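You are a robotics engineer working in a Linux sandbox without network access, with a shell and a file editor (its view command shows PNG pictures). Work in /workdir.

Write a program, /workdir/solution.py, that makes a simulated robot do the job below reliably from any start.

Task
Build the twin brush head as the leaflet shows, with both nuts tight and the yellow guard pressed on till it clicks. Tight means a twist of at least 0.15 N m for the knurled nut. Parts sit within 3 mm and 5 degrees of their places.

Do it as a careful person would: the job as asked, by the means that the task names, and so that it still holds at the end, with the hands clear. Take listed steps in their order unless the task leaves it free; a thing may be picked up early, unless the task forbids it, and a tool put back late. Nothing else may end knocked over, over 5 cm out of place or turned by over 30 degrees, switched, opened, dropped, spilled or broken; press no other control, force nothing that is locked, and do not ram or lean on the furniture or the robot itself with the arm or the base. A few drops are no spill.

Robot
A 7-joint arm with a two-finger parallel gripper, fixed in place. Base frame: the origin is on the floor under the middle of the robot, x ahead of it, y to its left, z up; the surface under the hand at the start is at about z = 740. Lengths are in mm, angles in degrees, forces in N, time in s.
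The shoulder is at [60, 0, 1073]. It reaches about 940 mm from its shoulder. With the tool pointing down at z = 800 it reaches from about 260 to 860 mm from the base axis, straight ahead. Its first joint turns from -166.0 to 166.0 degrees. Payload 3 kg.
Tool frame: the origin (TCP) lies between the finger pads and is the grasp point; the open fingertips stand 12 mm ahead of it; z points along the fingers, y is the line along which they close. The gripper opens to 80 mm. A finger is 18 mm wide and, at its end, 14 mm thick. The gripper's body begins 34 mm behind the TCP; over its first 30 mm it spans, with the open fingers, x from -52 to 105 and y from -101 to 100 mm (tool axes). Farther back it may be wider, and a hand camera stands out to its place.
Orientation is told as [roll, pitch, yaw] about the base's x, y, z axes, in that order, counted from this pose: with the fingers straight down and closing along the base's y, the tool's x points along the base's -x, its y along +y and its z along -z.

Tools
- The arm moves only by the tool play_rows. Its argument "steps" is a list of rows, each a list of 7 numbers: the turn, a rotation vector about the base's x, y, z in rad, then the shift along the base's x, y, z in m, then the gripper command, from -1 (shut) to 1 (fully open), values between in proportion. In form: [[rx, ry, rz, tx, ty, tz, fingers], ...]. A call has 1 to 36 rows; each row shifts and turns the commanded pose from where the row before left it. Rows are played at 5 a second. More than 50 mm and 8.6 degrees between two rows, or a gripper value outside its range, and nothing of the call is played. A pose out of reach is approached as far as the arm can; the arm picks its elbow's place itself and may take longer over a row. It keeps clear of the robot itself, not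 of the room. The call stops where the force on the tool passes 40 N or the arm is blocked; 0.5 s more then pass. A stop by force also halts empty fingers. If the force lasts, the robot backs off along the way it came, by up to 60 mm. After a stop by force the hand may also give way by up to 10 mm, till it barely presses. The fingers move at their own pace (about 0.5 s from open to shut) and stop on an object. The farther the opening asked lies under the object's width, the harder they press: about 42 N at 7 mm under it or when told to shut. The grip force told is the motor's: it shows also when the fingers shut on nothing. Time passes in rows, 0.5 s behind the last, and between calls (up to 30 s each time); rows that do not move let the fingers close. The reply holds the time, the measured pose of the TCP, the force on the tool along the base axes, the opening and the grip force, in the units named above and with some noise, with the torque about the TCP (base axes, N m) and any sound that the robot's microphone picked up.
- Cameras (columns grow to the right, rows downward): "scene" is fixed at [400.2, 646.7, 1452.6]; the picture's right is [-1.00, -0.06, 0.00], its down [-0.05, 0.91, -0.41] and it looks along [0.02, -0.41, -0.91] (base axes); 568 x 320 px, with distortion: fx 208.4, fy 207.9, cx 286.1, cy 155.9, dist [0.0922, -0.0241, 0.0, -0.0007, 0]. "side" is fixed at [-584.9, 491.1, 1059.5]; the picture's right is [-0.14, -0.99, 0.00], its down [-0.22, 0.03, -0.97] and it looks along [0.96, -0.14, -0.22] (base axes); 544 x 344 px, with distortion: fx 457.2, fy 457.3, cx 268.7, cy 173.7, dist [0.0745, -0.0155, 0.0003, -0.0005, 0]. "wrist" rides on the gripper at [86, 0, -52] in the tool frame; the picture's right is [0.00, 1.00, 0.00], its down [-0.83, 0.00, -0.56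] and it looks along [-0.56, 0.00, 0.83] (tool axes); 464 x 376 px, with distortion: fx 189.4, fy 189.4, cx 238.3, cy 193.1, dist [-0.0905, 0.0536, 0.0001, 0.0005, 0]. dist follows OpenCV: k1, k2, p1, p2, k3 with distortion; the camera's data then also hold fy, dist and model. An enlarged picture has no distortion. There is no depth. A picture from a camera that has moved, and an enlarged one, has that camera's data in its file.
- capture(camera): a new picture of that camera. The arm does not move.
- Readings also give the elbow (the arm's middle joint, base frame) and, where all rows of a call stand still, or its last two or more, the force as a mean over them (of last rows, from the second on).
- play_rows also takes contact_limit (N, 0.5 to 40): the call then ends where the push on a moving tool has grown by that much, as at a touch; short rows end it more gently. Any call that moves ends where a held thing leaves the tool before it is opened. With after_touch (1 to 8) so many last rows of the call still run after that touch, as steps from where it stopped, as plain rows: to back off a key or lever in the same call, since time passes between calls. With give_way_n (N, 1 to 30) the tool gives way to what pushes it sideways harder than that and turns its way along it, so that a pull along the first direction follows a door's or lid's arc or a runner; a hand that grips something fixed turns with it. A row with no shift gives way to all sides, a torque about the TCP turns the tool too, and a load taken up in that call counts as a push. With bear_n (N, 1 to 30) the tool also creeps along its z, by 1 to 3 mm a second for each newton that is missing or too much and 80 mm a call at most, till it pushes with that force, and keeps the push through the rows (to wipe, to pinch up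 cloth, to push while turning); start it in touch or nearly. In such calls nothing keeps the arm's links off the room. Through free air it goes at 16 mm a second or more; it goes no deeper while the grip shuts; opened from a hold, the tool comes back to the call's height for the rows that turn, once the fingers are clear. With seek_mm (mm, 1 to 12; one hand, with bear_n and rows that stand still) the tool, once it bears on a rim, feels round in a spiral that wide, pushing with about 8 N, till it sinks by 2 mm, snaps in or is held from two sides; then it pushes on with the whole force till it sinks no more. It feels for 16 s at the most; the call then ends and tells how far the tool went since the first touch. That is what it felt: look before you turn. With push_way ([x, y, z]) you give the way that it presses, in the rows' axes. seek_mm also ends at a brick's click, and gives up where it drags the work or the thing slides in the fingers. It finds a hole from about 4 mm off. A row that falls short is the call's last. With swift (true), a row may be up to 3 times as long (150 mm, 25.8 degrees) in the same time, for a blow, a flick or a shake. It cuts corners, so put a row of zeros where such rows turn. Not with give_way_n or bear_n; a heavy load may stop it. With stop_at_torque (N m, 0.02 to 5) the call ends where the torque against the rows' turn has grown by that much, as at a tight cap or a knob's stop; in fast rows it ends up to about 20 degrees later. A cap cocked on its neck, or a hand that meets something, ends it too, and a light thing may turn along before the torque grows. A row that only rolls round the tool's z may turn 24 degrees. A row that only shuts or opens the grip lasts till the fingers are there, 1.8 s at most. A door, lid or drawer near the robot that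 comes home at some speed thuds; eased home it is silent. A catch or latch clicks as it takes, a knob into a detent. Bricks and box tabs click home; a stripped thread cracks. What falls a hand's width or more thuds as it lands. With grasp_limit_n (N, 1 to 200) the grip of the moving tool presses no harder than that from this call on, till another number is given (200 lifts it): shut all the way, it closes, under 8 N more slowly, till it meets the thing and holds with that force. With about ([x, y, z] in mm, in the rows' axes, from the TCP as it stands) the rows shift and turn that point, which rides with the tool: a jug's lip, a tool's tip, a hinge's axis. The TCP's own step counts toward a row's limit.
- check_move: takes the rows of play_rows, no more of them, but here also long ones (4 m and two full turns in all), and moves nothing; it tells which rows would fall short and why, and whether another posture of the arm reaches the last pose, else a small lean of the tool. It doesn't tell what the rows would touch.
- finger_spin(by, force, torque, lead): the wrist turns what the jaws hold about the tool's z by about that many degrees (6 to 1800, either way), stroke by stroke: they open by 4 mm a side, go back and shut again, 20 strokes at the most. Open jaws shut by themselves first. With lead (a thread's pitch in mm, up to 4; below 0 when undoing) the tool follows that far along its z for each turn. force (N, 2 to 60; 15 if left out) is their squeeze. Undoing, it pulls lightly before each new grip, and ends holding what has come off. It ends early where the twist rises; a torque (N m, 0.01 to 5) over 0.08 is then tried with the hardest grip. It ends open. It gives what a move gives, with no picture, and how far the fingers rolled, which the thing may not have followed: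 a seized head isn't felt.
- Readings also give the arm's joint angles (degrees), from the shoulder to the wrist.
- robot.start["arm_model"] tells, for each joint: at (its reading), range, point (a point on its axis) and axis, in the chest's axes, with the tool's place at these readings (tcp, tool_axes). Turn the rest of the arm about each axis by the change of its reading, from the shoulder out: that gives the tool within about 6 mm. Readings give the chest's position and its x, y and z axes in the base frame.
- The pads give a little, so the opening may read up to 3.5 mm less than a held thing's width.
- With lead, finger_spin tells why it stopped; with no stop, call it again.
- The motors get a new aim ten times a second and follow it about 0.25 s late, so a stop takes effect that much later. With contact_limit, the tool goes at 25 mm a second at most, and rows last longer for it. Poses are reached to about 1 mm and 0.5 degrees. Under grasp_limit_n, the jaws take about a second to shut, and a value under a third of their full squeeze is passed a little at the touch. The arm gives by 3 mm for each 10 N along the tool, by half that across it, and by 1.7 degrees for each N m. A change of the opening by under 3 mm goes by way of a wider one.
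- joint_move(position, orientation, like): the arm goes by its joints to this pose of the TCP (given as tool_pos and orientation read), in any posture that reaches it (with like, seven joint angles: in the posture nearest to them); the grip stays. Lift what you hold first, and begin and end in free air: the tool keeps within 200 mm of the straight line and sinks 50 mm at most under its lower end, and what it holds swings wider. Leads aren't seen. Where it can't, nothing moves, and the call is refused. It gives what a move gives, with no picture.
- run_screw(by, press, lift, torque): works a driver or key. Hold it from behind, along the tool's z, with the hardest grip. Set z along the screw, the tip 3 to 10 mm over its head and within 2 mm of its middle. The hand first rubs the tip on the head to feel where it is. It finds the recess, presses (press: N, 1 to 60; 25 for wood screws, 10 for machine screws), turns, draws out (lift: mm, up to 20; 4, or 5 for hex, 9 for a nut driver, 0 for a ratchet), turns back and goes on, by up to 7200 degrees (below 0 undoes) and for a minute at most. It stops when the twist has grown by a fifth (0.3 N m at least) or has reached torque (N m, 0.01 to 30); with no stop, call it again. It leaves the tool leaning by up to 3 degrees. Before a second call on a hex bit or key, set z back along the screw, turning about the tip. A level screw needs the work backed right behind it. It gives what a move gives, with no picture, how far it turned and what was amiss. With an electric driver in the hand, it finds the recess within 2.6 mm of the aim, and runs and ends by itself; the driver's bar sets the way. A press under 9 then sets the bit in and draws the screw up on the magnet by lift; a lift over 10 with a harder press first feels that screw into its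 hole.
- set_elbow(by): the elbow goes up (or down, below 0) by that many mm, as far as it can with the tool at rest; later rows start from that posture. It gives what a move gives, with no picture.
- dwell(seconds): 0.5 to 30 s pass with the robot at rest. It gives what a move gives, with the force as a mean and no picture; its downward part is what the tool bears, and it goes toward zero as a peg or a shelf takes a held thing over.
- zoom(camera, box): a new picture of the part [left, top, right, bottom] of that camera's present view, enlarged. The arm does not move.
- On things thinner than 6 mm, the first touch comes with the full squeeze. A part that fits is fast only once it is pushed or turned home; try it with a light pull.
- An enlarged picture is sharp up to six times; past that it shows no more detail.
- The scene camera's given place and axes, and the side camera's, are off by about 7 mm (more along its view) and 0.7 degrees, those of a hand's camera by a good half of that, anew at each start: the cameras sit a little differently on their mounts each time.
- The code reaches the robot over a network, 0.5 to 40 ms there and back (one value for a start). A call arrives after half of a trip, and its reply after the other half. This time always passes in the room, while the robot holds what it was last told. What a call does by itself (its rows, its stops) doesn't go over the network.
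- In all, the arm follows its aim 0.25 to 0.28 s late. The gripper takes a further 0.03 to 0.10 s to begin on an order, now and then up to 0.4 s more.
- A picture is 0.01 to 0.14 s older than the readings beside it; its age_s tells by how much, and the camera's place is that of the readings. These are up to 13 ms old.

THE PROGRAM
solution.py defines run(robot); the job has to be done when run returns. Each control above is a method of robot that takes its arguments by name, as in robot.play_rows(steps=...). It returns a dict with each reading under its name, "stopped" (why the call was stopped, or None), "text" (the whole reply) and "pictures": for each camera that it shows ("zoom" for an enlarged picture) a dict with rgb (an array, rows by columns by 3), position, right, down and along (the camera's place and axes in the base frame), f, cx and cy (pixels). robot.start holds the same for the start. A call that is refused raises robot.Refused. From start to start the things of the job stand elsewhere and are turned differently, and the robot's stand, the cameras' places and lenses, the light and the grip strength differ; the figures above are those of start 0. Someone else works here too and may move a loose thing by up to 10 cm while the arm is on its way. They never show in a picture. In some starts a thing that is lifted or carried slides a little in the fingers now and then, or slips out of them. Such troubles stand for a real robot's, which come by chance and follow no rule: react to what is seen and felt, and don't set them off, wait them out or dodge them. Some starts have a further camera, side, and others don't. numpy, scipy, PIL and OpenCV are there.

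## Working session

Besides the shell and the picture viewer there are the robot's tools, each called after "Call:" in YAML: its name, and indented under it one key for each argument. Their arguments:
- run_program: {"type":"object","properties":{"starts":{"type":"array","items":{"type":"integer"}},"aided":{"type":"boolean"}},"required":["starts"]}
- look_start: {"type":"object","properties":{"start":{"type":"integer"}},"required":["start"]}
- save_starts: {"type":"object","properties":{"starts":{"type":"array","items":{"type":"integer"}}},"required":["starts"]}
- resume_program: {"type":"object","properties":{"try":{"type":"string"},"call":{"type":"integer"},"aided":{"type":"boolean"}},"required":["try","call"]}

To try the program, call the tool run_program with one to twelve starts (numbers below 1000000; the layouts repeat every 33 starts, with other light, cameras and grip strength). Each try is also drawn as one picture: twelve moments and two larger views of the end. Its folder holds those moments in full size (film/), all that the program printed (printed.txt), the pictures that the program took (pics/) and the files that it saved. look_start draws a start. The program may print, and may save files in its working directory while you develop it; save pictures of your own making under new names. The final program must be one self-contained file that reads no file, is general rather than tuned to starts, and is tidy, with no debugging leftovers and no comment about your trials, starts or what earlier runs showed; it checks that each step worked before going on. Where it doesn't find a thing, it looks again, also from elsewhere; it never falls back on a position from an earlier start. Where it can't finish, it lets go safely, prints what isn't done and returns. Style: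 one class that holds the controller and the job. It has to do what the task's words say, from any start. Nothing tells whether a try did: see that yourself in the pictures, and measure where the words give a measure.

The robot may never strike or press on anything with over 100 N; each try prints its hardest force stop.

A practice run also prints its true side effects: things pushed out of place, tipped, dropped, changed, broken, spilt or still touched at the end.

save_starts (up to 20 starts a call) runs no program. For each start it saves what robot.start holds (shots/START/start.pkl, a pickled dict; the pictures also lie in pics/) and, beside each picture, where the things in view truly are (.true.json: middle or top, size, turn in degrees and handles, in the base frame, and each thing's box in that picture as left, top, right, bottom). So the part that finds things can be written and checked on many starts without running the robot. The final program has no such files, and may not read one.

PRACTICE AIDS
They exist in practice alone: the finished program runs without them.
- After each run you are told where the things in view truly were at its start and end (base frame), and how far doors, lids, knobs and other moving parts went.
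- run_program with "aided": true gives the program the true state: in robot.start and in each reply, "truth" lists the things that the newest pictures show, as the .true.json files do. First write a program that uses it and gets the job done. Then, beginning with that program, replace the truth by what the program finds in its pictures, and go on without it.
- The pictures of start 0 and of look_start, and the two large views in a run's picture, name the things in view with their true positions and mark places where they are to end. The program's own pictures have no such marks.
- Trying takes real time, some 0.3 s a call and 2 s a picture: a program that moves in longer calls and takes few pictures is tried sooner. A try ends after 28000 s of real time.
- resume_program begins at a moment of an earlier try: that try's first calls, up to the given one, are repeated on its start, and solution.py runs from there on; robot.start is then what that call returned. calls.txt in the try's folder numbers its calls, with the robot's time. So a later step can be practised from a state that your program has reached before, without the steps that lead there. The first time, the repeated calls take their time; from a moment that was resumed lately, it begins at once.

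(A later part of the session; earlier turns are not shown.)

View /workdir/tmp/last.png

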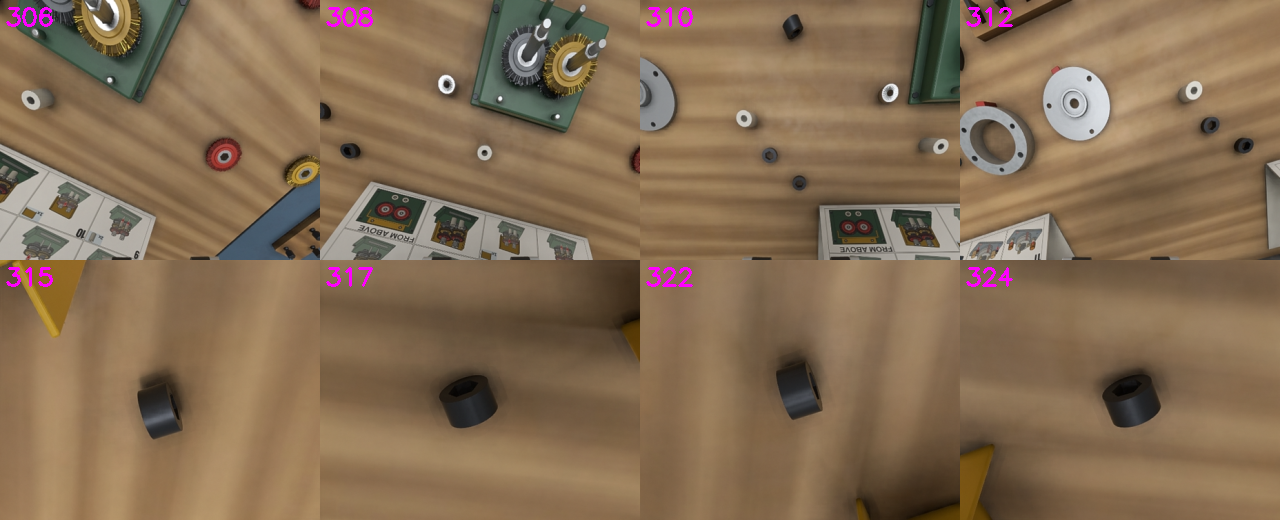

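```bash
cd /workdir && wc -l src/*.py && cat src/a_head.py
```

```text
   417 src/a_head.py
    28 src/b_edges.py
   104 src/c_cal.py
    73 src/d_parts.py
   112 src/dev.py
   159 src/e_survey.py
    72 src/f_solid.py
   171 src/g_stray.py
   143 src/h_pick.py
   217 src/i_rescue.py
   238 src/j_fit.py
  1734 total
"""Builds the twin brush head: wheels and collars on two hex spindles, two nuts, two rollers, the guard.

Lengths are in mm and angles in degrees. The 'kit frame' lies on the bench between the two spindles,
with x to the right and y to the rear as the leaflet shows the housing.
"""
from contextlib import suppress
from itertools import product
from types import SimpleNamespace

import cv2
import numpy as np
from scipy.ndimage import gaussian_filter, gaussian_filter1d
from scipy.optimize import least_squares
from scipy.spatial import cKDTree
from scipy.spatial.distance import cdist
from scipy.spatial.transform import Rotation

# The robot.
SHOULDER = np.array([60.0, 0.0, 1073.0])
FINGERS_DOWN = np.diag([-1.0, 1.0, -1.0])
UPPER_ARM, FOREARM, FOREARM_KINK = 326.6, 392.8, 12.1
WRIST_BACK, WRIST_ASIDE = 207.0, 88.0      # the wrist's centre, from the TCP
WRIST_NEAR, WRIST_FAR = 235.0, 708.0       # its easy distances from the shoulder
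SWING_LIMIT = 40.0                         # of the third joint
YAW_RANGE = (-100.0, 195.0)                # the tool's yaw, from the bearing of the TCP
# The hand as boxes that reach back along the tool's z: from x, to x, from |y|, to |y|, front face.
FINGER = np.array([[-9, 9, 0, 14, 12], [-10.5, 10.5, 0, 25, -10]], float)
HAND = np.array([[-25, 25, 0, 104, -31], [-34, 34, 0, 104, -52], [-55, 0, 0, 22, -45], [0, 108, 0, 43, -39],
                 [-60, 60, 0, 60, -100]], float)
ARM = np.array([[0, 0, 62], [0, 85, 50], [90, 0, 58], [90, 75, 42], [200, 0, 62]], float)   # balls: back, left, radius
OPEN_FIELD = (0.18, 0.0, 0.84, 0.66)       # what the hand's camera sees past the fingers, in shares of its picture
BENCH_Z = 740.0
CARRY_Z = 160.0                            # the lowest point of hand or load, over the bench, on the way
CELL = 2.0                                 # of the maps in which parts are sought
SURE = 0.45                                # the score from which a part counts as found

# The housing, in the kit frame.
BLOCKS = (((-67, -65, 0), (67, 57, 39.6)), ((-80, -67, 0), (80, 59, 6)))
DECK_Z, WASHER_Z, HEX_Z, STUD_Z = 39.6, 42.7, 125.0, 139.3
WASHER_RADIUS, STUD_TOP_RADIUS, PIN_TOP_RADIUS = 10.85, 3.05, 2.75
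SPINDLES = np.array([[-24.5, 0.0], [24.5, 0.0]])
ROLLER_PINS, ROLLER_PIN_Z = np.array([[-17.0, -52.0], [17.0, -52.0]]), 76.0
GUARD_PINS, GUARD_PIN_Z = np.array([[-40.0, 47.5], [40.0, 47.5]]), 56.0
PIN_TOPS = np.r_[np.c_[ROLLER_PINS, [ROLLER_PIN_Z - 1] * 2], np.c_[GUARD_PINS, [GUARD_PIN_Z - 1] * 2]]

# The guard, from the bench between its two holes, with y toward its flange.
FLANGE_Z, FLANGE_HALF = 8.0, (52.0, 9.0)
PLATE_Y, PLATE_HALF, PLATE_Z, WING_Y = -10.5, 60.3, 95.4, -36.0
GUARD_GRIP_X = -8.0                        # here a finger has room beside the top wheel

# The loose parts: the height and radius of the face that is measured, the bore (of a hex bore: half the width across
# flats), the width between the jaws, the TCP's height over the part's foot when held, the profile (radius, height).
WHEEL = SimpleNamespace(height=14.0, face=11.23, bore=6.44, hexagon=True, width=57.0, hold=15.5,
                        profile=((6.9, 0), (11.2, 0), (28, 2), (28, 12), (11.2, 14), (6.9, 14)))
PARTS = {
    "guard": SimpleNamespace(height=8.0, face=54.0, bore=4.4, hexagon=False, width=3.0, hold=95.0),
    "steel wheel": WHEEL, "brass wheel": WHEEL, "red wheel": WHEEL,
    "roller": SimpleNamespace(height=40.0, face=11.0, bore=4.4, hexagon=False, width=22.0, hold=39.0,
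                              chamfers=(0.5, 0.5), profile=((4.7, 0), (11, 0), (11, 40), (4.7, 40))),
    "nut": SimpleNamespace(height=21.0, face=12.0, bore=4.27, hexagon=False, width=24.0, hold=20.0, chamfers=(0.5, 0.27),
                           profile=((4.5, 0), (10.5, 0), (10.5, 6.2), (12, 6.2), (12, 21), (4.5, 21))),
    "collar": SimpleNamespace(height=14.0, face=11.94, bore=6.44, hexagon=True, width=24.0, hold=15.5,
                              profile=((6.9, 0), (12, 0), (12, 14), (6.9, 14))),
}

# The leaflet leans back behind the housing. It gives the layers on the (left, right) spindle, from the bottom up.
LEAFLET_LEDGE, LEAFLET_SLOPE, LEAFLET_TOP = 18.0, 1.6, 230.0
LAYERS = [("steel wheel", "collar"), ("collar", "steel wheel"), ("brass wheel", "collar"),
          ("collar", "brass wheel"), ("red wheel", "collar"), ("collar", "red wheel")]
STACK_Z = WASHER_Z + WHEEL.height * len(LAYERS)
HEX_PLAY = 10.0                            # the most that a hex bore can turn on its spindle, either way
THREAD_PITCH, NUT_TORQUE, TIGHT, NUT_OPENING = 1.25, 0.3, 0.17, 36.0


class BrushHeadBuilder:
    def __init__(self, robot):
        self.robot = robot
        self.reading = robot.start
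        self.grip = 1.0
        self.sounds = ""
        self.chance = np.random.default_rng(0)
        self.lens = robot.start["pictures"]["wrist"]
        self.mount = (self.axes.T @ (self.lens["position"] - self.pos), self.axes.T @ self.camera_axes(self.lens))
        self.mount_error = np.zeros(6)
        self.cast = None                    # the colour cast of the hand's camera
        self.bench_z = BENCH_Z
        self.kit = None                     # the kit frame's x, y and yaw
        self.stock = []                     # the parts that stand ready on the bench
        self.held = None                    # the part in the hand, in the tool frame
        self.fitted = []                    # the places that are filled
        self.clutter = None                 # a map of what is on the bench and is no part of the job
        self.map_centre = None
        self.leaflet = np.zeros((0, 3))     # points on the leaflet
        self.litter = np.zeros((0, 3))      # points on whatever else is in the way
        self.room = np.zeros((0, 3))        # free spots: x, y and clear radius
        self.awkward = []                   # spots at which the upright hand could not take a part
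        self.tried = []                     # grips already used on parts that lay anyhow
        self.misses = 0                     # searches in a row that left a part missing
        self.upset = False                  # whether a part has gone astray since the last survey

    # ------------------------------------------------------------------ geometry

    @staticmethod
    def turn(axis, degrees):
        return Rotation.from_euler(axis, degrees, degrees=True).as_matrix()

    @staticmethod
    def heading(degrees):
        a = np.radians(degrees)
        return np.stack([np.cos(a), np.sin(a), np.zeros_like(a)], -1)

    @staticmethod
    def unit(vectors):
        return vectors / np.maximum(np.linalg.norm(vectors, axis=-1, keepdims=True), 1e-9)

    @staticmethod
    def bearing(point):
        return float(np.degrees(np.arctan2(point[1] - SHOULDER[1], point[0] - SHOULDER[0])))

    @staticmethod
    def radius(point):
        return float(np.hypot(point[0] - SHOULDER[0], point[1] - SHOULDER[1]))

    @staticmethod
    def yaw_of(axes):
        return float(np.degrees(np.arctan2(axes[1, 0], axes[0, 0])))

    @staticmethod
    def nearest_yaw(yaw, wanted, period=360.0):
        return float(wanted + (yaw - wanted + period / 2) % period - period / 2)

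    def ring(self, radius, z=0.0, centre=(0.0, 0.0), count=24):
        return np.array([*centre, z]) + radius * self.heading(np.arange(count) * 360.0 / count)

    def placed(self, pose, points):
        """Points of a thing that stands on the bench at pose (x, y, yaw), in the base frame."""
        return np.asarray(points, float) @ self.turn("z", pose[2]).T + [pose[0], pose[1], self.bench_z]

    def in_kit(self, points):
        return (np.asarray(points, float) - self.placed(self.kit, [0, 0, 0])) @ self.turn("z", self.kit[2])

    # ------------------------------------------------------------------ motion

    @property
    def pos(self):
        return np.array(self.reading["tool_pos"], float)

    @property
    def axes(self):
        return self.turn("xyz", self.reading["orientation"]) @ FINGERS_DOWN

    @property
    def yaw(self):
        """The tool's yaw, counted on past half a turn as the wrist is wound."""
        joints = self.reading["joint angles"]
        return self.nearest_yaw(self.reading["orientation"][2], joints[0] + joints[2] - joints[6])

    def attitude(self, yaw, pitch=0.0):
        """The tool's axes; a pitch above 0 lifts the side of the camera."""
        return self.turn("z", yaw) @ self.turn("y", pitch) @ FINGERS_DOWN

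    def lean_needed(self, point):
        """The least outward lean of the fingers (inward below 0) with which the arm reaches a point."""
        leans = np.array(sorted(range(-40, 41), key=abs), float)
        s, c = np.sin(np.radians(leans)), np.cos(np.radians(leans))
        span = np.hypot(self.radius(point) - WRIST_BACK * s - WRIST_ASIDE * c,
                        point[2] + WRIST_BACK * c - WRIST_ASIDE * s - SHOULDER[2])
        return leans[np.argmin(np.maximum(0, np.maximum(WRIST_NEAR - span, span - WRIST_FAR)))]

    def leaning(self, point, yaw):
        """The tool's axes at a yaw, leaning no more than the reach to the point demands."""
        sideways = self.heading(self.bearing(point) - 90)
        return Rotation.from_rotvec(np.radians(self.lean_needed(point)) * sideways).as_matrix() @ self.attitude(yaw)

    def play(self, rows, **options):
        for first in range(0, len(rows), 36):
            steps = [[float(v) for v in row] for row in rows[first:first + 36]]
            self.reading = self.robot.play_rows(steps=steps, **options)
            self.sounds += str(self.reading.get("heard", ""))
            if self.reading["stopped"]:
                break
        return not self.reading["stopped"]

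    def follow(self, poses, step=45.0, rest=0, **options):
        """Moves the tool through (point, axes) pairs; False if it was stopped or fell short."""
        rows, here, axes = [], self.pos, self.axes
        for point, goal in poses:
            shift = np.asarray(point, float) - here
            twist = Rotation.from_matrix(goal @ axes.T).as_rotvec()
            count = int(max(np.linalg.norm(shift) / step, np.degrees(np.linalg.norm(twist)) / 8.4)) + 1
            rows += [[*(twist / count), *(shift / count / 1000), self.grip]] * count
            here, axes = np.asarray(point, float), goal
        return self.play(rows + [[0, 0, 0, 0, 0, 0, self.grip]] * rest, **options) and np.linalg.norm(self.pos - here) < 8

    def shift(self, by, **options):
        return self.follow([(self.pos + by, self.axes)], **options)

    def safe_height(self):
        """The height of the TCP at which hand and load pass over the housing."""
        return self.bench_z + CARRY_Z + (self.held.depth if self.held else 15)

    def rise(self, extra=0.0, rest=0):
        for step in (45, 20, 10, 5):
            height = self.safe_height() + extra - self.pos[2]
            if height < 6 or self.shift([0, 0, height], step=step, rest=rest) or not self.reading["stopped"]:
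                return
        raise RuntimeError(f"the hand could not be lifted: {self.reading['stopped']}")

    def travel(self, point, yaw, pitch=None, rest=0):
        """Goes to a point in free air, round the robot's own axis and above the housing."""
        self.rise()
        first = np.array([self.radius(self.pos), self.bearing(self.pos), self.pos[2], self.yaw])
        last = np.array([self.radius(point), self.bearing(point), point[2], yaw])
        way = np.abs(last - first)
        length = np.linalg.norm([way[0], np.radians(way[1]) * max(first[0], last[0]), way[2]])
        count = int(max(length / 44, way[3] / 8)) + 1
        poses = []
        for share in np.linspace(0, 1, count + 1)[1:-1]:
            r, bearing, z, turned = first + share * (last - first)
            via = np.array([*(SHOULDER + r * self.heading(bearing))[:2], z])
            poses.append((via, self.leaning(via, turned)))
        poses.append((point, self.leaning(point, yaw) if pitch is None else self.attitude(yaw, pitch)))
        self.follow(poses, rest=rest)
        if self.held and not self.gripping():
            return
        if self.reading["stopped"]:
            raise RuntimeError(f"the arm was stopped on its way: {self.reading['stopped']}")
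        if abs(self.reading["joint angles"][2]) > SWING_LIMIT:
            self.square_up(rest)

    def square_up(self, rest):
        """Brings the elbow back into the plane through the tool; the tool dips as it does, so it goes up first."""
        point, axes = self.pos, self.axes
        self.rise(50)
        _, lift, swing, elbow, _, bend, roll = self.reading["joint angles"]
        like = [self.bearing(point), float(lift * np.cos(np.radians(swing))), 0, elbow, 0, bend, roll]
        with suppress(self.robot.Refused):
            self.reading = self.robot.joint_move(position=self.pos.tolist(), orientation=list(self.reading["orientation"]),
                                                 like=like)
        self.follow([(point, axes)], step=25, rest=rest)

    # ------------------------------------------------------------------ cameras

    @staticmethod
    def camera_axes(picture):
        u, _, vt = np.linalg.svd(np.array([picture["right"], picture["down"], picture["along"]], float).T)
        return u @ vt

    def view_of(self, picture, on_hand=True):
        """A picture with its camera, and its colours as logarithms: a = red / green, b = green / blue."""
        rgb = np.asarray(picture["rgb"], np.float32)
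        logs = np.log(cv2.GaussianBlur(rgb, (0, 0), 0.7) + 5)
        a, b, light = logs[..., 0] - logs[..., 1], logs[..., 1] - logs[..., 2], logs.mean(2)
        wood = (a > 0.1) & (a < 0.4) & (b > 0.2) & (b < 0.55) & (light > 3.9)
        cast = self.cast if on_hand else None
        if cast is None:
            cast = (np.median(a[wood]) - 0.19, np.median(b[wood]) - 0.27) if wood.mean() > 0.02 else (0.03, 0.06)
        view = SimpleNamespace(
            rgb=rgb, a=a - cast[0], b=b - cast[1], cast=cast,
            light=light - np.median(light[wood] if wood.mean() > 0.02 else light),
            focal=np.array([picture["f"], picture.get("fy", picture["f"])]),
            middle=np.array([picture["cx"], picture["cy"]]), dist=picture.get("dist"),
            told=(np.array(picture["position"], float), self.camera_axes(picture)))
        self.correct(view, self.mount_error if on_hand else np.zeros(6))
        return view

    @staticmethod
    def correct(view, error):
        """Sets a view's camera to its told place plus an error of the mount (shift and turn, camera axes)."""
        place, axes = view.told
        view.place = place + axes @ error[:3]
        view.axes = axes @ Rotation.from_rotvec(np.radians(error[3:])).as_matrix()

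    @staticmethod
    def project(view, points):
        local = (np.asarray(points, float) - view.place) @ view.axes
        flat = local[..., :2] / np.maximum(local[..., 2:], 1e-3)
        if view.dist is not None:
            k1, k2, p1, p2, k3 = view.dist
            x, y = flat[..., 0], flat[..., 1]
            r = x * x + y * y
            gain = np.where(r < 3, 1 + r * (k1 + r * (k2 + r * k3)), 10)
            flat = np.stack([x * gain + 2 * p1 * x * y + p2 * (r + 2 * x * x),
                             y * gain + 2 * p2 * x * y + p1 * (r + 2 * y * y)], -1)
        return view.middle + view.focal * flat

    def sample(self, view, image, points):
        """An image's values at a 2-D array of points in space; NaN outside the picture."""
        pixels = np.clip(self.project(view, points), -9, 9999).astype(np.float32)
        return cv2.remap(np.asarray(image, np.float32), pixels[..., 0], pixels[..., 1], cv2.INTER_LINEAR,
                         borderMode=cv2.BORDER_CONSTANT, borderValue=(np.nan,) * 3)

    def grid(self, centre, half, cell, height):
        """Points of a level square over the bench; rows run along y and columns along x."""
        steps = np.arange(-round(half / cell), round(half / cell) + 1) * cell
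        x, y = np.meshgrid(centre[0] + steps, centre[1] + steps)
        return np.stack([x, y, np.full_like(x, self.bench_z + height, dtype=float)], -1)

    def enlarged(self, box=OPEN_FIELD):
        """A picture from the hand's camera of a box given as shares of its width and height."""
        box = np.tile(self.lens["rgb"].shape[1::-1], 2) * np.asarray(box, float)
        return self.view_of(self.robot.zoom(camera="wrist", box=box.tolist())["pictures"]["zoom"])

    def look(self, points):
        """A picture from the hand's camera, enlarged on the given points."""
        lens = self.view_of(self.lens)
        lens.told = (self.pos + self.axes @ self.mount[0], self.axes @ self.mount[1])
        self.correct(lens, self.mount_error)
        shares = np.clip(self.project(lens, points) / lens.rgb.shape[1::-1], 0, 1)
        half = np.maximum(np.ptp(shares, axis=0) / 2, 1 / 12)
        middle = np.clip((shares.min(0) + shares.max(0)) / 2, half, 1 - half)
        return self.enlarged([*(middle - half), *(middle + half)])

    def look_round(self, spot, span, height):
        """Pictures of a spot on the bench from up to four sides, taken with the hand empty."""
        views, self.grip = [], 1.0
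        for turn in (-80, 10, 100, 190):
            yaw = self.bearing(spot) + turn
            point = spot - 40 * self.heading(yaw)
            point = SHOULDER + np.clip(self.radius(point), 330, 770) * self.heading(self.bearing(point))
            if (spot - point) @ self.heading(yaw) > -25:
                self.travel([*point[:2], self.bench_z + 215], yaw, rest=3)
                views.append(self.look(np.vstack([self.ring(span, self.bench_z + 15, spot[:2]),
                                                  self.ring(span / 2, self.bench_z + height, spot[:2])])))
        return views

    @staticmethod
    def ramp(values, low, high):
        return np.clip((values - low) / (high - low), 0, 1)

    def green(self, view):
        return self.ramp(view.a, -0.05, -0.14) * self.ramp(view.b, -0.02, 0.06)

    def grey(self, view):
        return self.ramp(np.hypot(view.a + 0.02, view.b + 0.04), 0.24, 0.14)

    def red(self, view):
        return self.ramp(view.a, 0.4, 0.55) * self.ramp(view.b, 0.4, 0.25)

    def yellow(self, view):
        return self.ramp(view.b, 0.38, 0.52) * self.ramp(view.a, 0.55, 0.42)

    def deep_yellow(self, view):
        return self.yellow(view) * self.ramp(view.b, 0.9, 1.15)

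    def bare(self, view):
        """Where a picture shows the wooden bench or the blue table beside it."""
        wood = self.ramp(np.hypot(view.a - 0.19, (view.b - 0.27) / 1.5), 0.11, 0.06)
        blue = self.ramp(np.hypot(view.a + 0.2, view.b + 0.18), 0.11, 0.06)
        return np.maximum(wood, blue) * self.ramp(view.light, -0.9, -0.65)

    def seen(self, views, colour, points):
        """What each view shows of a colour at a 2-D array of points, masked where they are out of sight."""
        return np.ma.masked_invalid([self.sample(view, colour(view), points) for view in views])

    def match(self, views, probes, centre, reach, cell, yaws):
        """The pose (x, y, yaw) at which probes (colour, points, weight) score best, and that score."""
        span = max(np.linalg.norm(points[:, :2], axis=1).max() for _, points, _ in probes)
        inner, margin = round(reach / cell), int(span / cell) + 2
        size, layers = 2 * inner + 1, []
        for colour, points, weight in probes:
            for z in np.unique(points[:, 2]):
                layer = self.seen(views, colour, self.grid(centre, (inner + margin) * cell, cell, z)).mean(0).filled(0)
                layers.append((layer * weight / len(points), points[points[:, 2] == z]))
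        best = (None, -np.inf)
        for yaw in yaws:
            score, turn = np.zeros((size, size), np.float32), self.turn("z", yaw)
            for layer, points in layers:
                for column, row, _ in np.rint(points @ turn.T / cell).astype(int) + margin:
                    score += layer[row:row + size, column:column + size]
            row, column = np.unravel_index(score.argmax(), score.shape)
            if score.max() > best[1]:
                best = (np.array([centre[0] + (column - inner) * cell, centre[1] + (row - inner) * cell, yaw]),
                        float(score.max()))
        return best

    # ------------------------------------------------------------------ the housing

    def green_patches(self, view):
        """Middles of green patches within reach that are about as large as the housing, likeliest first."""
        points = self.grid((400, 0), 850, 5, 35)
        mask = (self.sample(view, self.green(view), points) > 0.5).astype(np.uint8)
        _, labels, stats, _ = cv2.connectedComponentsWithStats(cv2.morphologyEx(mask, cv2.MORPH_CLOSE, np.ones((5, 5))))
        patches = [(abs(np.log(area * 25 / 18000)), points[labels == label].mean(0))
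                   for label, area in enumerate(stats[:, 4]) if label and 4000 < area * 25 < 45000]
        return [middle for _, middle in sorted(patches, key=lambda patch: patch[0])
                if 300 < self.radius(middle) < 820 and abs(self.bearing(middle)) < 110]

    def housing_pose(self, views, near, reach, yaws):
        deck = np.array([[x, y, DECK_Z] for x in range(-62, 63, 31) for y in (-60, -30, 25, 53)], float)
        around = np.array([[x, y, 10] for x in range(-60, 61, 30) for y in (-80, 74)]
                          + [[x, y, 10] for x in (-88, 88) for y in range(-50, 51, 25)], float)
        washers = np.vstack([self.ring(9, WASHER_Z, xy, 12) for xy in SPINDLES])
        tips = np.r_[PIN_TOPS, np.c_[SPINDLES, [STUD_Z] * 2]]
        probes = [(self.green, deck, 1.0), (self.green, around, -0.7), (self.grey, tips, 0.7),
                  (self.grey, washers, 0.0 if self.fitted else 1.0)]
        pose, _ = self.match(views, probes, near, reach, 2, yaws)
        return self.match(views, probes, pose, 4, 0.5, pose[2] + np.arange(-4, 4.1, 0.5))

    def find_housing(self):
        def views():
            for name, picture in self.robot.start["pictures"].items():
                yield self.view_of(picture, name == "wrist")
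            for bearing in (0, 50, -50):
                self.travel([*(SHOULDER + 450 * self.heading(bearing))[:2], self.bench_z + 320], bearing)
                yield self.enlarged((0, 0, 1, 1))

        for view in views():
            for near in self.green_patches(view):
                bearing = self.bearing(near)
                self.travel([*(near - 10 * self.heading(bearing))[:2], self.bench_z + 260], bearing, rest=1)
                close = self.look(self.ring(150, near[2], near[:2]))
                pose, score = self.housing_pose([close], near, 70, np.arange(0, 360, 3))
                if score > 1.5:
                    self.kit, self.cast = pose, close.cast
                    return
        raise RuntimeError("the green housing was not found")
```

```bash
cd /workdir && cat src/h_pick.py src/i_rescue.py
```

```text
    # ------------------------------------------------------------------ picking up

    def set_opening(self, opening):
        self.grip = float(np.clip(opening / 40 - 1, -1, 1))
        self.play([[0, 0, 0, 0, 0, 0, self.grip]] * 2)

    def gripping(self, width=None):
        width = width or self.held.width
        return max(width - 6, 0.8) < self.reading["finger_gap"] < width + 2.5

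    def inspect(self, part):
        """Hovers over a part of the stock and corrects its pose. Gives a wide view, or None if the part is gone."""
        bearing = self.bearing(part.pose)
        spot = SHOULDER + np.clip(self.radius(part.pose) + 20, 340, 760) * self.heading(bearing)
        self.travel([*spot[:2], self.bench_z + CARRY_Z + 35], bearing, rest=3)
        view = self.enlarged()
        if part.kind == "guard":
            part.pose, score = self.guard_pose([view], part.pose, 14)
            return view if score > 0.8 else None
        points = self.grid(part.pose, 50, CELL, 0)
        score = self.likeness(view, part.kind, points) * (np.linalg.norm(points[..., :2] - part.pose[:2], axis=2) < 10)
        if score.max() < 0.1:
            return None
        part.pose[:2] = points[np.unravel_index(score.argmax(), score.shape)][:2]
        return view

    def grasp_point(self, part, along):
        return self.placed(part.pose, [along, PLATE_Y * (part.kind == "guard"), PARTS[part.kind].hold])

    def yaw_allowed(self, yaw, point):
        return YAW_RANGE[0] <= self.nearest_yaw(yaw - self.bearing(point), 50) <= YAW_RANGE[1]

    def plan_grasp(self, part, view):
        """The yaw of the upright hand, and the place along the guard, that keep it clearest; None if there is no room."""
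        opening, bearing = PARTS[part.kind].width + 16, self.bearing(part.pose)
        solids, litter = self.around(self.solids(), part.pose, 200), self.around(self.litter, part.pose, 200)
        above = self.grid(part.pose, 140, 3, 50)
        yellow = above[self.sample(view, self.deep_yellow(view), above) > 0.5]
        pads = np.array([[x, side * (opening / 2 + y), 10]
                         for x in range(-12, 13, 4) for y in range(-2, 19, 4) for side in (-1, 1)])
        bare, plans = self.bare(view), []
        if part.kind == "guard":
            options = [(self.nearest_yaw(part.pose[2] + half, bearing + 50), GUARD_GRIP_X, half == 0) for half in (0, 180)]
        else:
            options = [(bearing + turn, 0.0, abs(turn - 45) / 1000) for turn in np.arange(YAW_RANGE[0], YAW_RANGE[1] + 1, 5)]
        for yaw, along, cost in options:
            point = self.grasp_point(part, along)
            axes = self.leaning(point, yaw)
            gap = self.clearance(solids, point, axes, opening)
            if gap > 3 and self.yaw_allowed(yaw, point) and abs(self.lean_needed(point)) <= 6:
                cost += 2 * self.ramp(gap, 20, 0) ** 2 + self.ramp(self.clearance(litter, point, axes, opening), 10, 0)
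                if part.kind != "guard":
                    cost += (5 * np.nan_to_num(1 - self.sample(view, bare, (point + pads @ axes.T)[None])).mean()
                             + 0.3 * self.ramp(self.clearance(yellow, point, axes, opening), 10, 0)
                             + (axes[2, 1] / 0.15) ** 2)
                plans.append((cost, yaw, along))
        return min(plans)[1:] if plans else None

    def grasp(self, part, yaw, along):
        """Takes a part that stands on the bench; False, with the hand back up, if that fails."""
        size, point = PARTS[part.kind], self.grasp_point(part, along)
        self.grip = (size.width + 16) / 40 - 1
        self.travel([*point[:2], self.safe_height()], yaw)
        upright = self.turn("z", part.pose[2] if part.kind == "guard" else yaw)
        face = (self.follow([(point + [0, 0, 55], self.leaning(point, yaw))], step=25, rest=3)
                and self.measure(part.kind, self.placed(part.pose, [0, 0, size.height]), upright, 5))
        if face:
            part.pose = np.array([*face.middle[:2], self.yaw_of(face.axes)])
            if part.kind == "guard":
                yaw = self.nearest_yaw(part.pose[2], yaw, 180)
            point = self.grasp_point(part, along)
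            axes = self.leaning(point, yaw)
            point[2] += 2 * abs(axes[2, 0]) + (size.width / 2 + 15) * abs(axes[2, 1])
        if not (face and self.follow([(point + [0, 0, 30], axes)], step=10)
                and self.follow([(point, axes)], step=4, rest=1, contact_limit=8)):
            self.awkward.append(part.pose[:2].copy())
            self.rise()
            return False
        self.set_opening(0)
        spin = self.nearest_yaw(part.pose[2] - yaw, 0)
        offset = (face.middle - self.pos) @ self.axes
        offset[1] = -PLATE_Y * np.cos(np.radians(spin)) * (part.kind == "guard")
        self.held = SimpleNamespace(kind=part.kind, width=size.width, depth=size.hold + 3, offset=offset, spin=spin,
                                    axes=self.attitude(0, np.degrees(np.arcsin(self.axes[2, 0]))).T)
        if self.gripping():
            self.rise()
        if not self.gripping():
            self.let_go()
        return self.held is not None

    def take(self, kind):
        """One try at lifting a part of a kind from the stock."""
        part = min((part for part in self.stock if part.kind == kind), default=None,
                   key=lambda part: np.linalg.norm(part.pose[:2] - self.kit[:2]))
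        if part is None:
            return False
        self.stock = [other for other in self.stock if other is not part]
        view = self.inspect(part)
        if view is None:
            return False
        plan = self.plan_grasp(part, view)
        if plan is None:
            self.relocate(part)
        return plan is not None and self.grasp(part, *plan)

    # ------------------------------------------------------------------ the part in the hand

    def face_in_hand(self):
        return self.pos + self.axes @ self.held.offset

    def foot_height(self):
        return self.face_in_hand()[2] - PARTS[self.held.kind].height - self.bench_z

    def tilt_in_hand(self):
        return np.degrees(np.arccos(min(-self.held.axes[2, 2], 1)))

    def check_hold(self):
        """Measures how the part sits in the hand; False if it is not seen there."""
        held = self.held
        guess = self.axes @ held.axes @ self.turn("z", 180 * round(held.spin / 180))
        face = self.gripping() and self.measure(held.kind, self.face_in_hand(), guess, 8, (3, 1, 5))
        if face:
            turned = self.axes.T @ face.axes
            held.offset = (face.middle - self.pos) @ self.axes
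            held.spin = np.degrees(np.arctan2(turned[1, 0], turned[1, 1]))
            held.axes = turned @ self.turn("z", -held.spin)
        return bool(face)

    def aim(self, foot, yaw):
        """The tool's pose, at a yaw, that stands the held part upright on a point."""
        axes = self.turn("z", yaw) @ self.held.axes.T
        return foot + [0, 0, PARTS[self.held.kind].height] - axes @ self.held.offset, axes

    def carry(self, point, yaw):
        """Brings the tool over a point, at the carrying height; False if the part is lost on the way."""
        self.travel([*point[:2], self.safe_height()], self.nearest_yaw(yaw, self.bearing(point) + 50))
        return self.gripping()

    def let_go(self):
        self.set_opening(self.held.width + (5 if self.held.kind == "guard" else 8))
        self.held = None
        self.rise(rest=3)

    # ------------------------------------------------------------------ standing a part on a free spot

    def standing_pitch(self, kind, up, middle):
        """The pitch of the hand that best stands up a part with that axis and middle (tool frame), and the tilt left."""
        options = []
        for end in (1,) if kind in ("nut", "guard") else (1, -1):
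            height = np.clip(self.middle_of(kind)[2] - end * up @ middle, 15, 40)
            lowest, highest = -21 - (height - 6) / 2, 40 + (height - 6) * 0.85
            wanted = np.degrees(np.arctan2(end * up[0], -end * up[2])) if abs(up[1]) < 0.9 else 0.0
            pitch = np.clip(wanted, max(lowest, -30), min(highest, 65))
            options.append((np.degrees(np.arccos(np.clip(end * up @ self.attitude(0, pitch)[2], -1, 1))), pitch))
        tilt, pitch = min(options)
        return pitch, tilt

    def free_spots(self, kind):
        """Places within easy reach where a part can be set down and taken up again, the best first."""
        spots = self.room[:, :2]
        solids = self.solids()
        clear = np.minimum(self.room[:, 2], cKDTree(solids[:, :2]).query(spots)[0]) - self.extent(kind)
        points = np.vstack([solids, self.litter])
        high = cKDTree(points[points[:, 2] > self.bench_z + 45, :2]).query(spots)[0]
        score = (3 * np.minimum(clear, 20) + np.minimum(clear, 60) + np.minimum(high, 170) / 2
                 - 3 * np.maximum(np.abs(np.linalg.norm(spots - SHOULDER[:2], axis=1) - 570) - 170, 0)
                 - np.linalg.norm(spots - self.pos[:2], axis=1) / 50)
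        return [np.array([*spots[k], self.bench_z]) for k in np.argsort(-score)[:600:4] if clear[k] > 8]

    def plan_set_down(self):
        """The spot, and the tool's place, yaw and pitch, for setting the held part down; None if there is no room."""
        held = self.held
        turned = held.axes @ self.turn("z", held.spin)
        foot = held.offset - PARTS[held.kind].height * turned[:, 2]
        middle, body = foot + turned @ self.middle_of(held.kind), foot + self.body(held.kind) @ turned.T
        pitch, tilt = self.standing_pitch(held.kind, turned[:, 2], middle)
        tilted = self.attitude(0, pitch)
        height = max(-(body @ tilted[2]).min(), self.hand_below(tilted, held.width + 8) + 1.5)
        best_turn = (180 if tilt > 60 else -110) - self.yaw_of(tilted @ turned)
        obstacles, plans = np.vstack([self.solids(), self.litter]), []
        for rank, spot in enumerate(self.free_spots(held.kind)):
            near = self.around(obstacles, spot)
            for turn in range(-90, 181, 30):
                yaw = self.bearing(spot) + turn
                axes = self.attitude(yaw, pitch)
                point = spot + [*-(axes @ middle)[:2], height]
                arm = self.arm_for(point, axes)
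                if (arm is None or self.arm_for(point + [0, 0, CARRY_Z], axes) is None
                        or np.min(arm[:, 2] - ARM[:, 2]) < self.bench_z + 20):
                    continue
                gap = self.clearance(near, point, axes, held.width + 8, arm)
                facing = abs(self.nearest_yaw(turn - best_turn, 0)) / 45 if held.kind == "guard" else 0
                if gap > 4:
                    plans.append((rank / 30 + self.ramp(gap, 20, 4) + facing + abs(pitch * turn) / 4000, spot, point, yaw))
            if len(plans) > 25:
                break
        return (*min(plans, key=lambda plan: plan[0])[1:], pitch) if plans else None

    def set_down(self):
        """Sets the held part on a free spot, as upright as the hand can. Gives the spot, or None if the part is lost."""
        early = np.inf
        for _ in range(4):
            plan = self.plan_set_down()
            if plan is None:
                raise RuntimeError("there is no free spot on the bench")
            spot, point, yaw, pitch = plan
            axes = self.attitude(yaw, pitch)
            down = (self.carry(point, yaw) and self.follow([(self.pos, axes)], rest=2)
                    and self.follow([(point + [0, 0, 8], axes)], step=5, contact_limit=6))
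            if down:
                self.follow([(point - [0, 0, 1], axes)], step=1.5, rest=1, contact_limit=4)
            elif not self.gripping():
                self.let_go()
                return None
            before, early = early, self.pos[2] - point[2]
            if down or (abs(early - before) < 5 and early < 60):    # as early a touch at two spots: the part hangs low
                self.let_go()
                return spot
            self.room = self.room[np.linalg.norm(self.room[:, :2] - spot[:2], axis=1) > 60]
            self.rise()
        raise RuntimeError("the part in the hand could not be set down")

    def grips(self, stray):
        """Ways to hold a part that lies anyhow: the point between the pads, the closing line, the width and a cost."""
        size, up = PARTS[stray.kind], stray.axes[:, 2]
        if stray.kind == "guard":
            spots = ([((x, PLATE_Y, PLATE_Z - 6), 1, abs(x) / 100) for x in (0, -25, 25, -42, 42)]
                     + [((x, y, z), 0, 1 - z / 200) for x in (-PLATE_HALF, PLATE_HALF) for y in (WING_Y + 5, WING_Y + 11)
                        for z in (50, 75, PLATE_Z - 7, PLATE_Z - 2, PLATE_Z + 2)]
                     + [((0, FLANGE_HALF[1] - 3, FLANGE_Z / 2), 2, 2.5)])
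            return [(stray.middle + stray.axes @ (spot - self.middle_of("guard")), side * stray.axes[:, axis],
                     FLANGE_Z if axis == 2 else size.width, cost + max(spot[2] - PLATE_Z + 6, 0) / 8)
                    for spot, axis, cost in spots for side in (1, -1)]
        level = self.unit(np.cross(up, [0.01, 0, 1]))
        lines = Rotation.from_rotvec(np.radians(np.arange(0, 360, 12))[:, None] * up).apply(level)
        rim = size.width / 2 - 11 if "wheel" in stray.kind else 0
        return ([(stray.middle + share * (size.height / 2 - 4) * up, line, size.width, 0.0)
                 for line in lines for share in (-1, 0, 1)]
                + [(stray.middle + rim * np.array([0, 0, 1]), side * up, size.height, 1.0) for side in (1, -1)])

    def plan_rescue(self, stray):
        """The tool's pose and the width for taking up a part that lies anyhow; None if the hand has no room."""
        body = stray.middle + (self.body(stray.kind) - self.middle_of(stray.kind)) @ stray.axes.T
        solids = self.around(np.vstack([self.solids(), body[:len(body) * (stray.kind == "guard")]]), stray.middle, 450)
        litter = self.around(self.litter, stray.middle)
        litter = litter[cKDTree(body[:, :2]).query(litter[:, :2])[0] > 12]
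        options = []
        for centre, line, width, cost in self.grips(stray):
            if abs(line[2]) > 0.5:
                continue
            down = self.unit(line * line[2] - [0, 0, 1])
            for pitch in range(-30, 55, 6):
                axes = np.stack([np.cross(line, down), line, down], 1) @ self.turn("y", pitch)
                for back in (2, 7):
                    point = centre - back * axes[:, 2]
                    if point[2] - self.hand_below(axes, width + 10) > self.bench_z + 1:
                        _, tilt = self.standing_pitch(stray.kind, stray.axes[:, 2] @ axes, (stray.middle - point) @ axes)
                        tried = sum(np.linalg.norm(point - old[0]) < 10 and np.linalg.norm(axes - old[1]) < 0.3
                                    for old in self.tried)
                        options.append((cost + np.interp(tilt, (0, 45, 95, 180), (0, 1.1, 1.3, 3.4)) + abs(pitch) / 60
                                        + 2 * (tried + abs(line[2])) + back / 30
                                        + np.linalg.norm(centre - stray.middle) / 100, point, axes, width))
        best = (np.inf, None)
        for cost, point, axes, width in sorted(options, key=lambda option: option[0]):
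            if cost > best[0]:
                break
            arm = self.arm_for(point, axes)
            if arm is not None and self.arm_for(self.way_out(point, axes), axes) is not None:
                gap = self.clearance(solids, point, axes, width + 10, arm)
                if gap > 1:
                    cost += 1.5 * self.ramp(gap, 8, 0) + self.ramp(self.clearance(litter, point, axes, width + 10, arm), 6, 0)
                    best = min(best, (cost, (point, axes, width)), key=lambda plan: plan[0])
        return best[1]

    def way_out(self, point, axes):
        """The point at the carrying height from which the fingers aim at a point."""
        return point + axes[:, 2] * (self.bench_z + CARRY_Z + 25 - point[2]) / axes[2, 2]

    def rescue(self, stray, point, axes, width):
        """Takes up a part as planned and sets it on a free spot. Gives that spot, or None."""
        top = self.way_out(point, axes)
        self.tried.append((point, axes))
        self.grip = (width + 10) / 40 - 1
        yaw = np.degrees(np.arctan2(-axes[0, 1], axes[1, 1]))
        self.travel(top, self.nearest_yaw(yaw, self.bearing(top) + 50))
        self.follow([(top, axes)], rest=2)
        if self.follow([(point - 15 * axes[:, 2], axes)], step=5, rest=2, contact_limit=10):
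            self.follow([(point, axes)], step=2, rest=2, contact_limit=6)
        if np.linalg.norm(self.pos - point) < 6:
            self.set_opening(0)
            face = stray.middle + stray.axes @ ([0, 0, PARTS[stray.kind].height] - self.middle_of(stray.kind))
            self.held = SimpleNamespace(kind=stray.kind, width=width, depth=105 if stray.kind == "guard" else 55, spin=0.0,
                                        offset=(face - self.pos) @ self.axes, axes=self.axes.T @ stray.axes)
            if not (self.gripping() and self.follow([(point - 20 * axes[:, 2], axes)], step=2.5, contact_limit=12)):
                self.set_opening(width + 10)
                self.held = None
        if not self.follow([(top, axes)], step=20):
            self.follow([(top, axes)], step=10)
        if self.held and self.gripping():
            return self.set_down()
        self.held = None
        return None

    def set_right(self, stray):
        """Enters a part in the stock, first moving it and what blocks it, unless it stands ready. False if that fails."""
        for _ in range(5):
            if stray is None:
                break
            foot = stray.middle - stray.axes @ self.middle_of(stray.kind)
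            if stray.kind == "nut" and cdist([self.in_kit(foot)], np.c_[SPINDLES, [STACK_Z] * 2]).min() < 6:
                raise RuntimeError("a nut is stuck on its stud")
            ready = (stray.axes[2, 2] > 0.97 and abs(foot[2] - self.bench_z) < 3.5 and self.within_easy_reach(foot)
                     and all(np.linalg.norm(foot[:2] - xy) > 12 for xy in self.awkward))
            plan = None if ready else self.plan_rescue(stray)
            if ready or plan:
                self.litter = self.litter[np.linalg.norm((self.litter - stray.middle)[:, :2], axis=1)
                                          > self.extent(stray.kind) + 14]
            if ready:
                self.stock.append(SimpleNamespace(kind=stray.kind, pose=np.array([*foot[:2], self.yaw_of(stray.axes)])))
                return True
            if plan:
                spot = self.rescue(stray, *plan)
                stray = None if spot is None else self.examine(spot)
                self.upset = stray is None
            elif not self.move_neighbour(stray.middle):
                break
        return False

    def move_neighbour(self, point):
        """Moves the part of the stock that is likeliest to be in the hand's way at a point."""
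        def distance(part):
            return np.linalg.norm(part.pose[:2] - point[:2]) - self.extent(part.kind) - 50 * (part.kind == "guard")

        part = min(self.stock, key=distance, default=None)
        if part is None or distance(part) > 60:
            return False
        self.room = self.room[np.linalg.norm(self.room[:, :2] - point[:2], axis=1) > 260]
        return self.relocate(part)

    def relocate(self, part):
        """Moves a standing part to a free spot."""
        self.stock = [other for other in self.stock if other is not part]
        self.awkward.append(part.pose[:2].copy())
        return self.set_right(SimpleNamespace(kind=part.kind, middle=self.placed(part.pose, self.middle_of(part.kind)),
                                              axes=self.turn("z", part.pose[2])))

    def take_stock(self):
        """Surveys the bench and searches it, until every part that is still needed stands ready."""
        for _ in range(5):
            for spot in self.survey()[:8]:
                while self.missing() and not self.upset and self.set_right(self.examine(spot)):
                    if not self.covered(spot, [], 0):
                        break
            for part in self.stock:
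                if not self.upset and any(part is other for other in self.stock) and not self.within_easy_reach(part.pose):
                    self.relocate(part)
            if not self.upset:
                break
        self.misses = self.misses + 1 if self.missing() else 0
```

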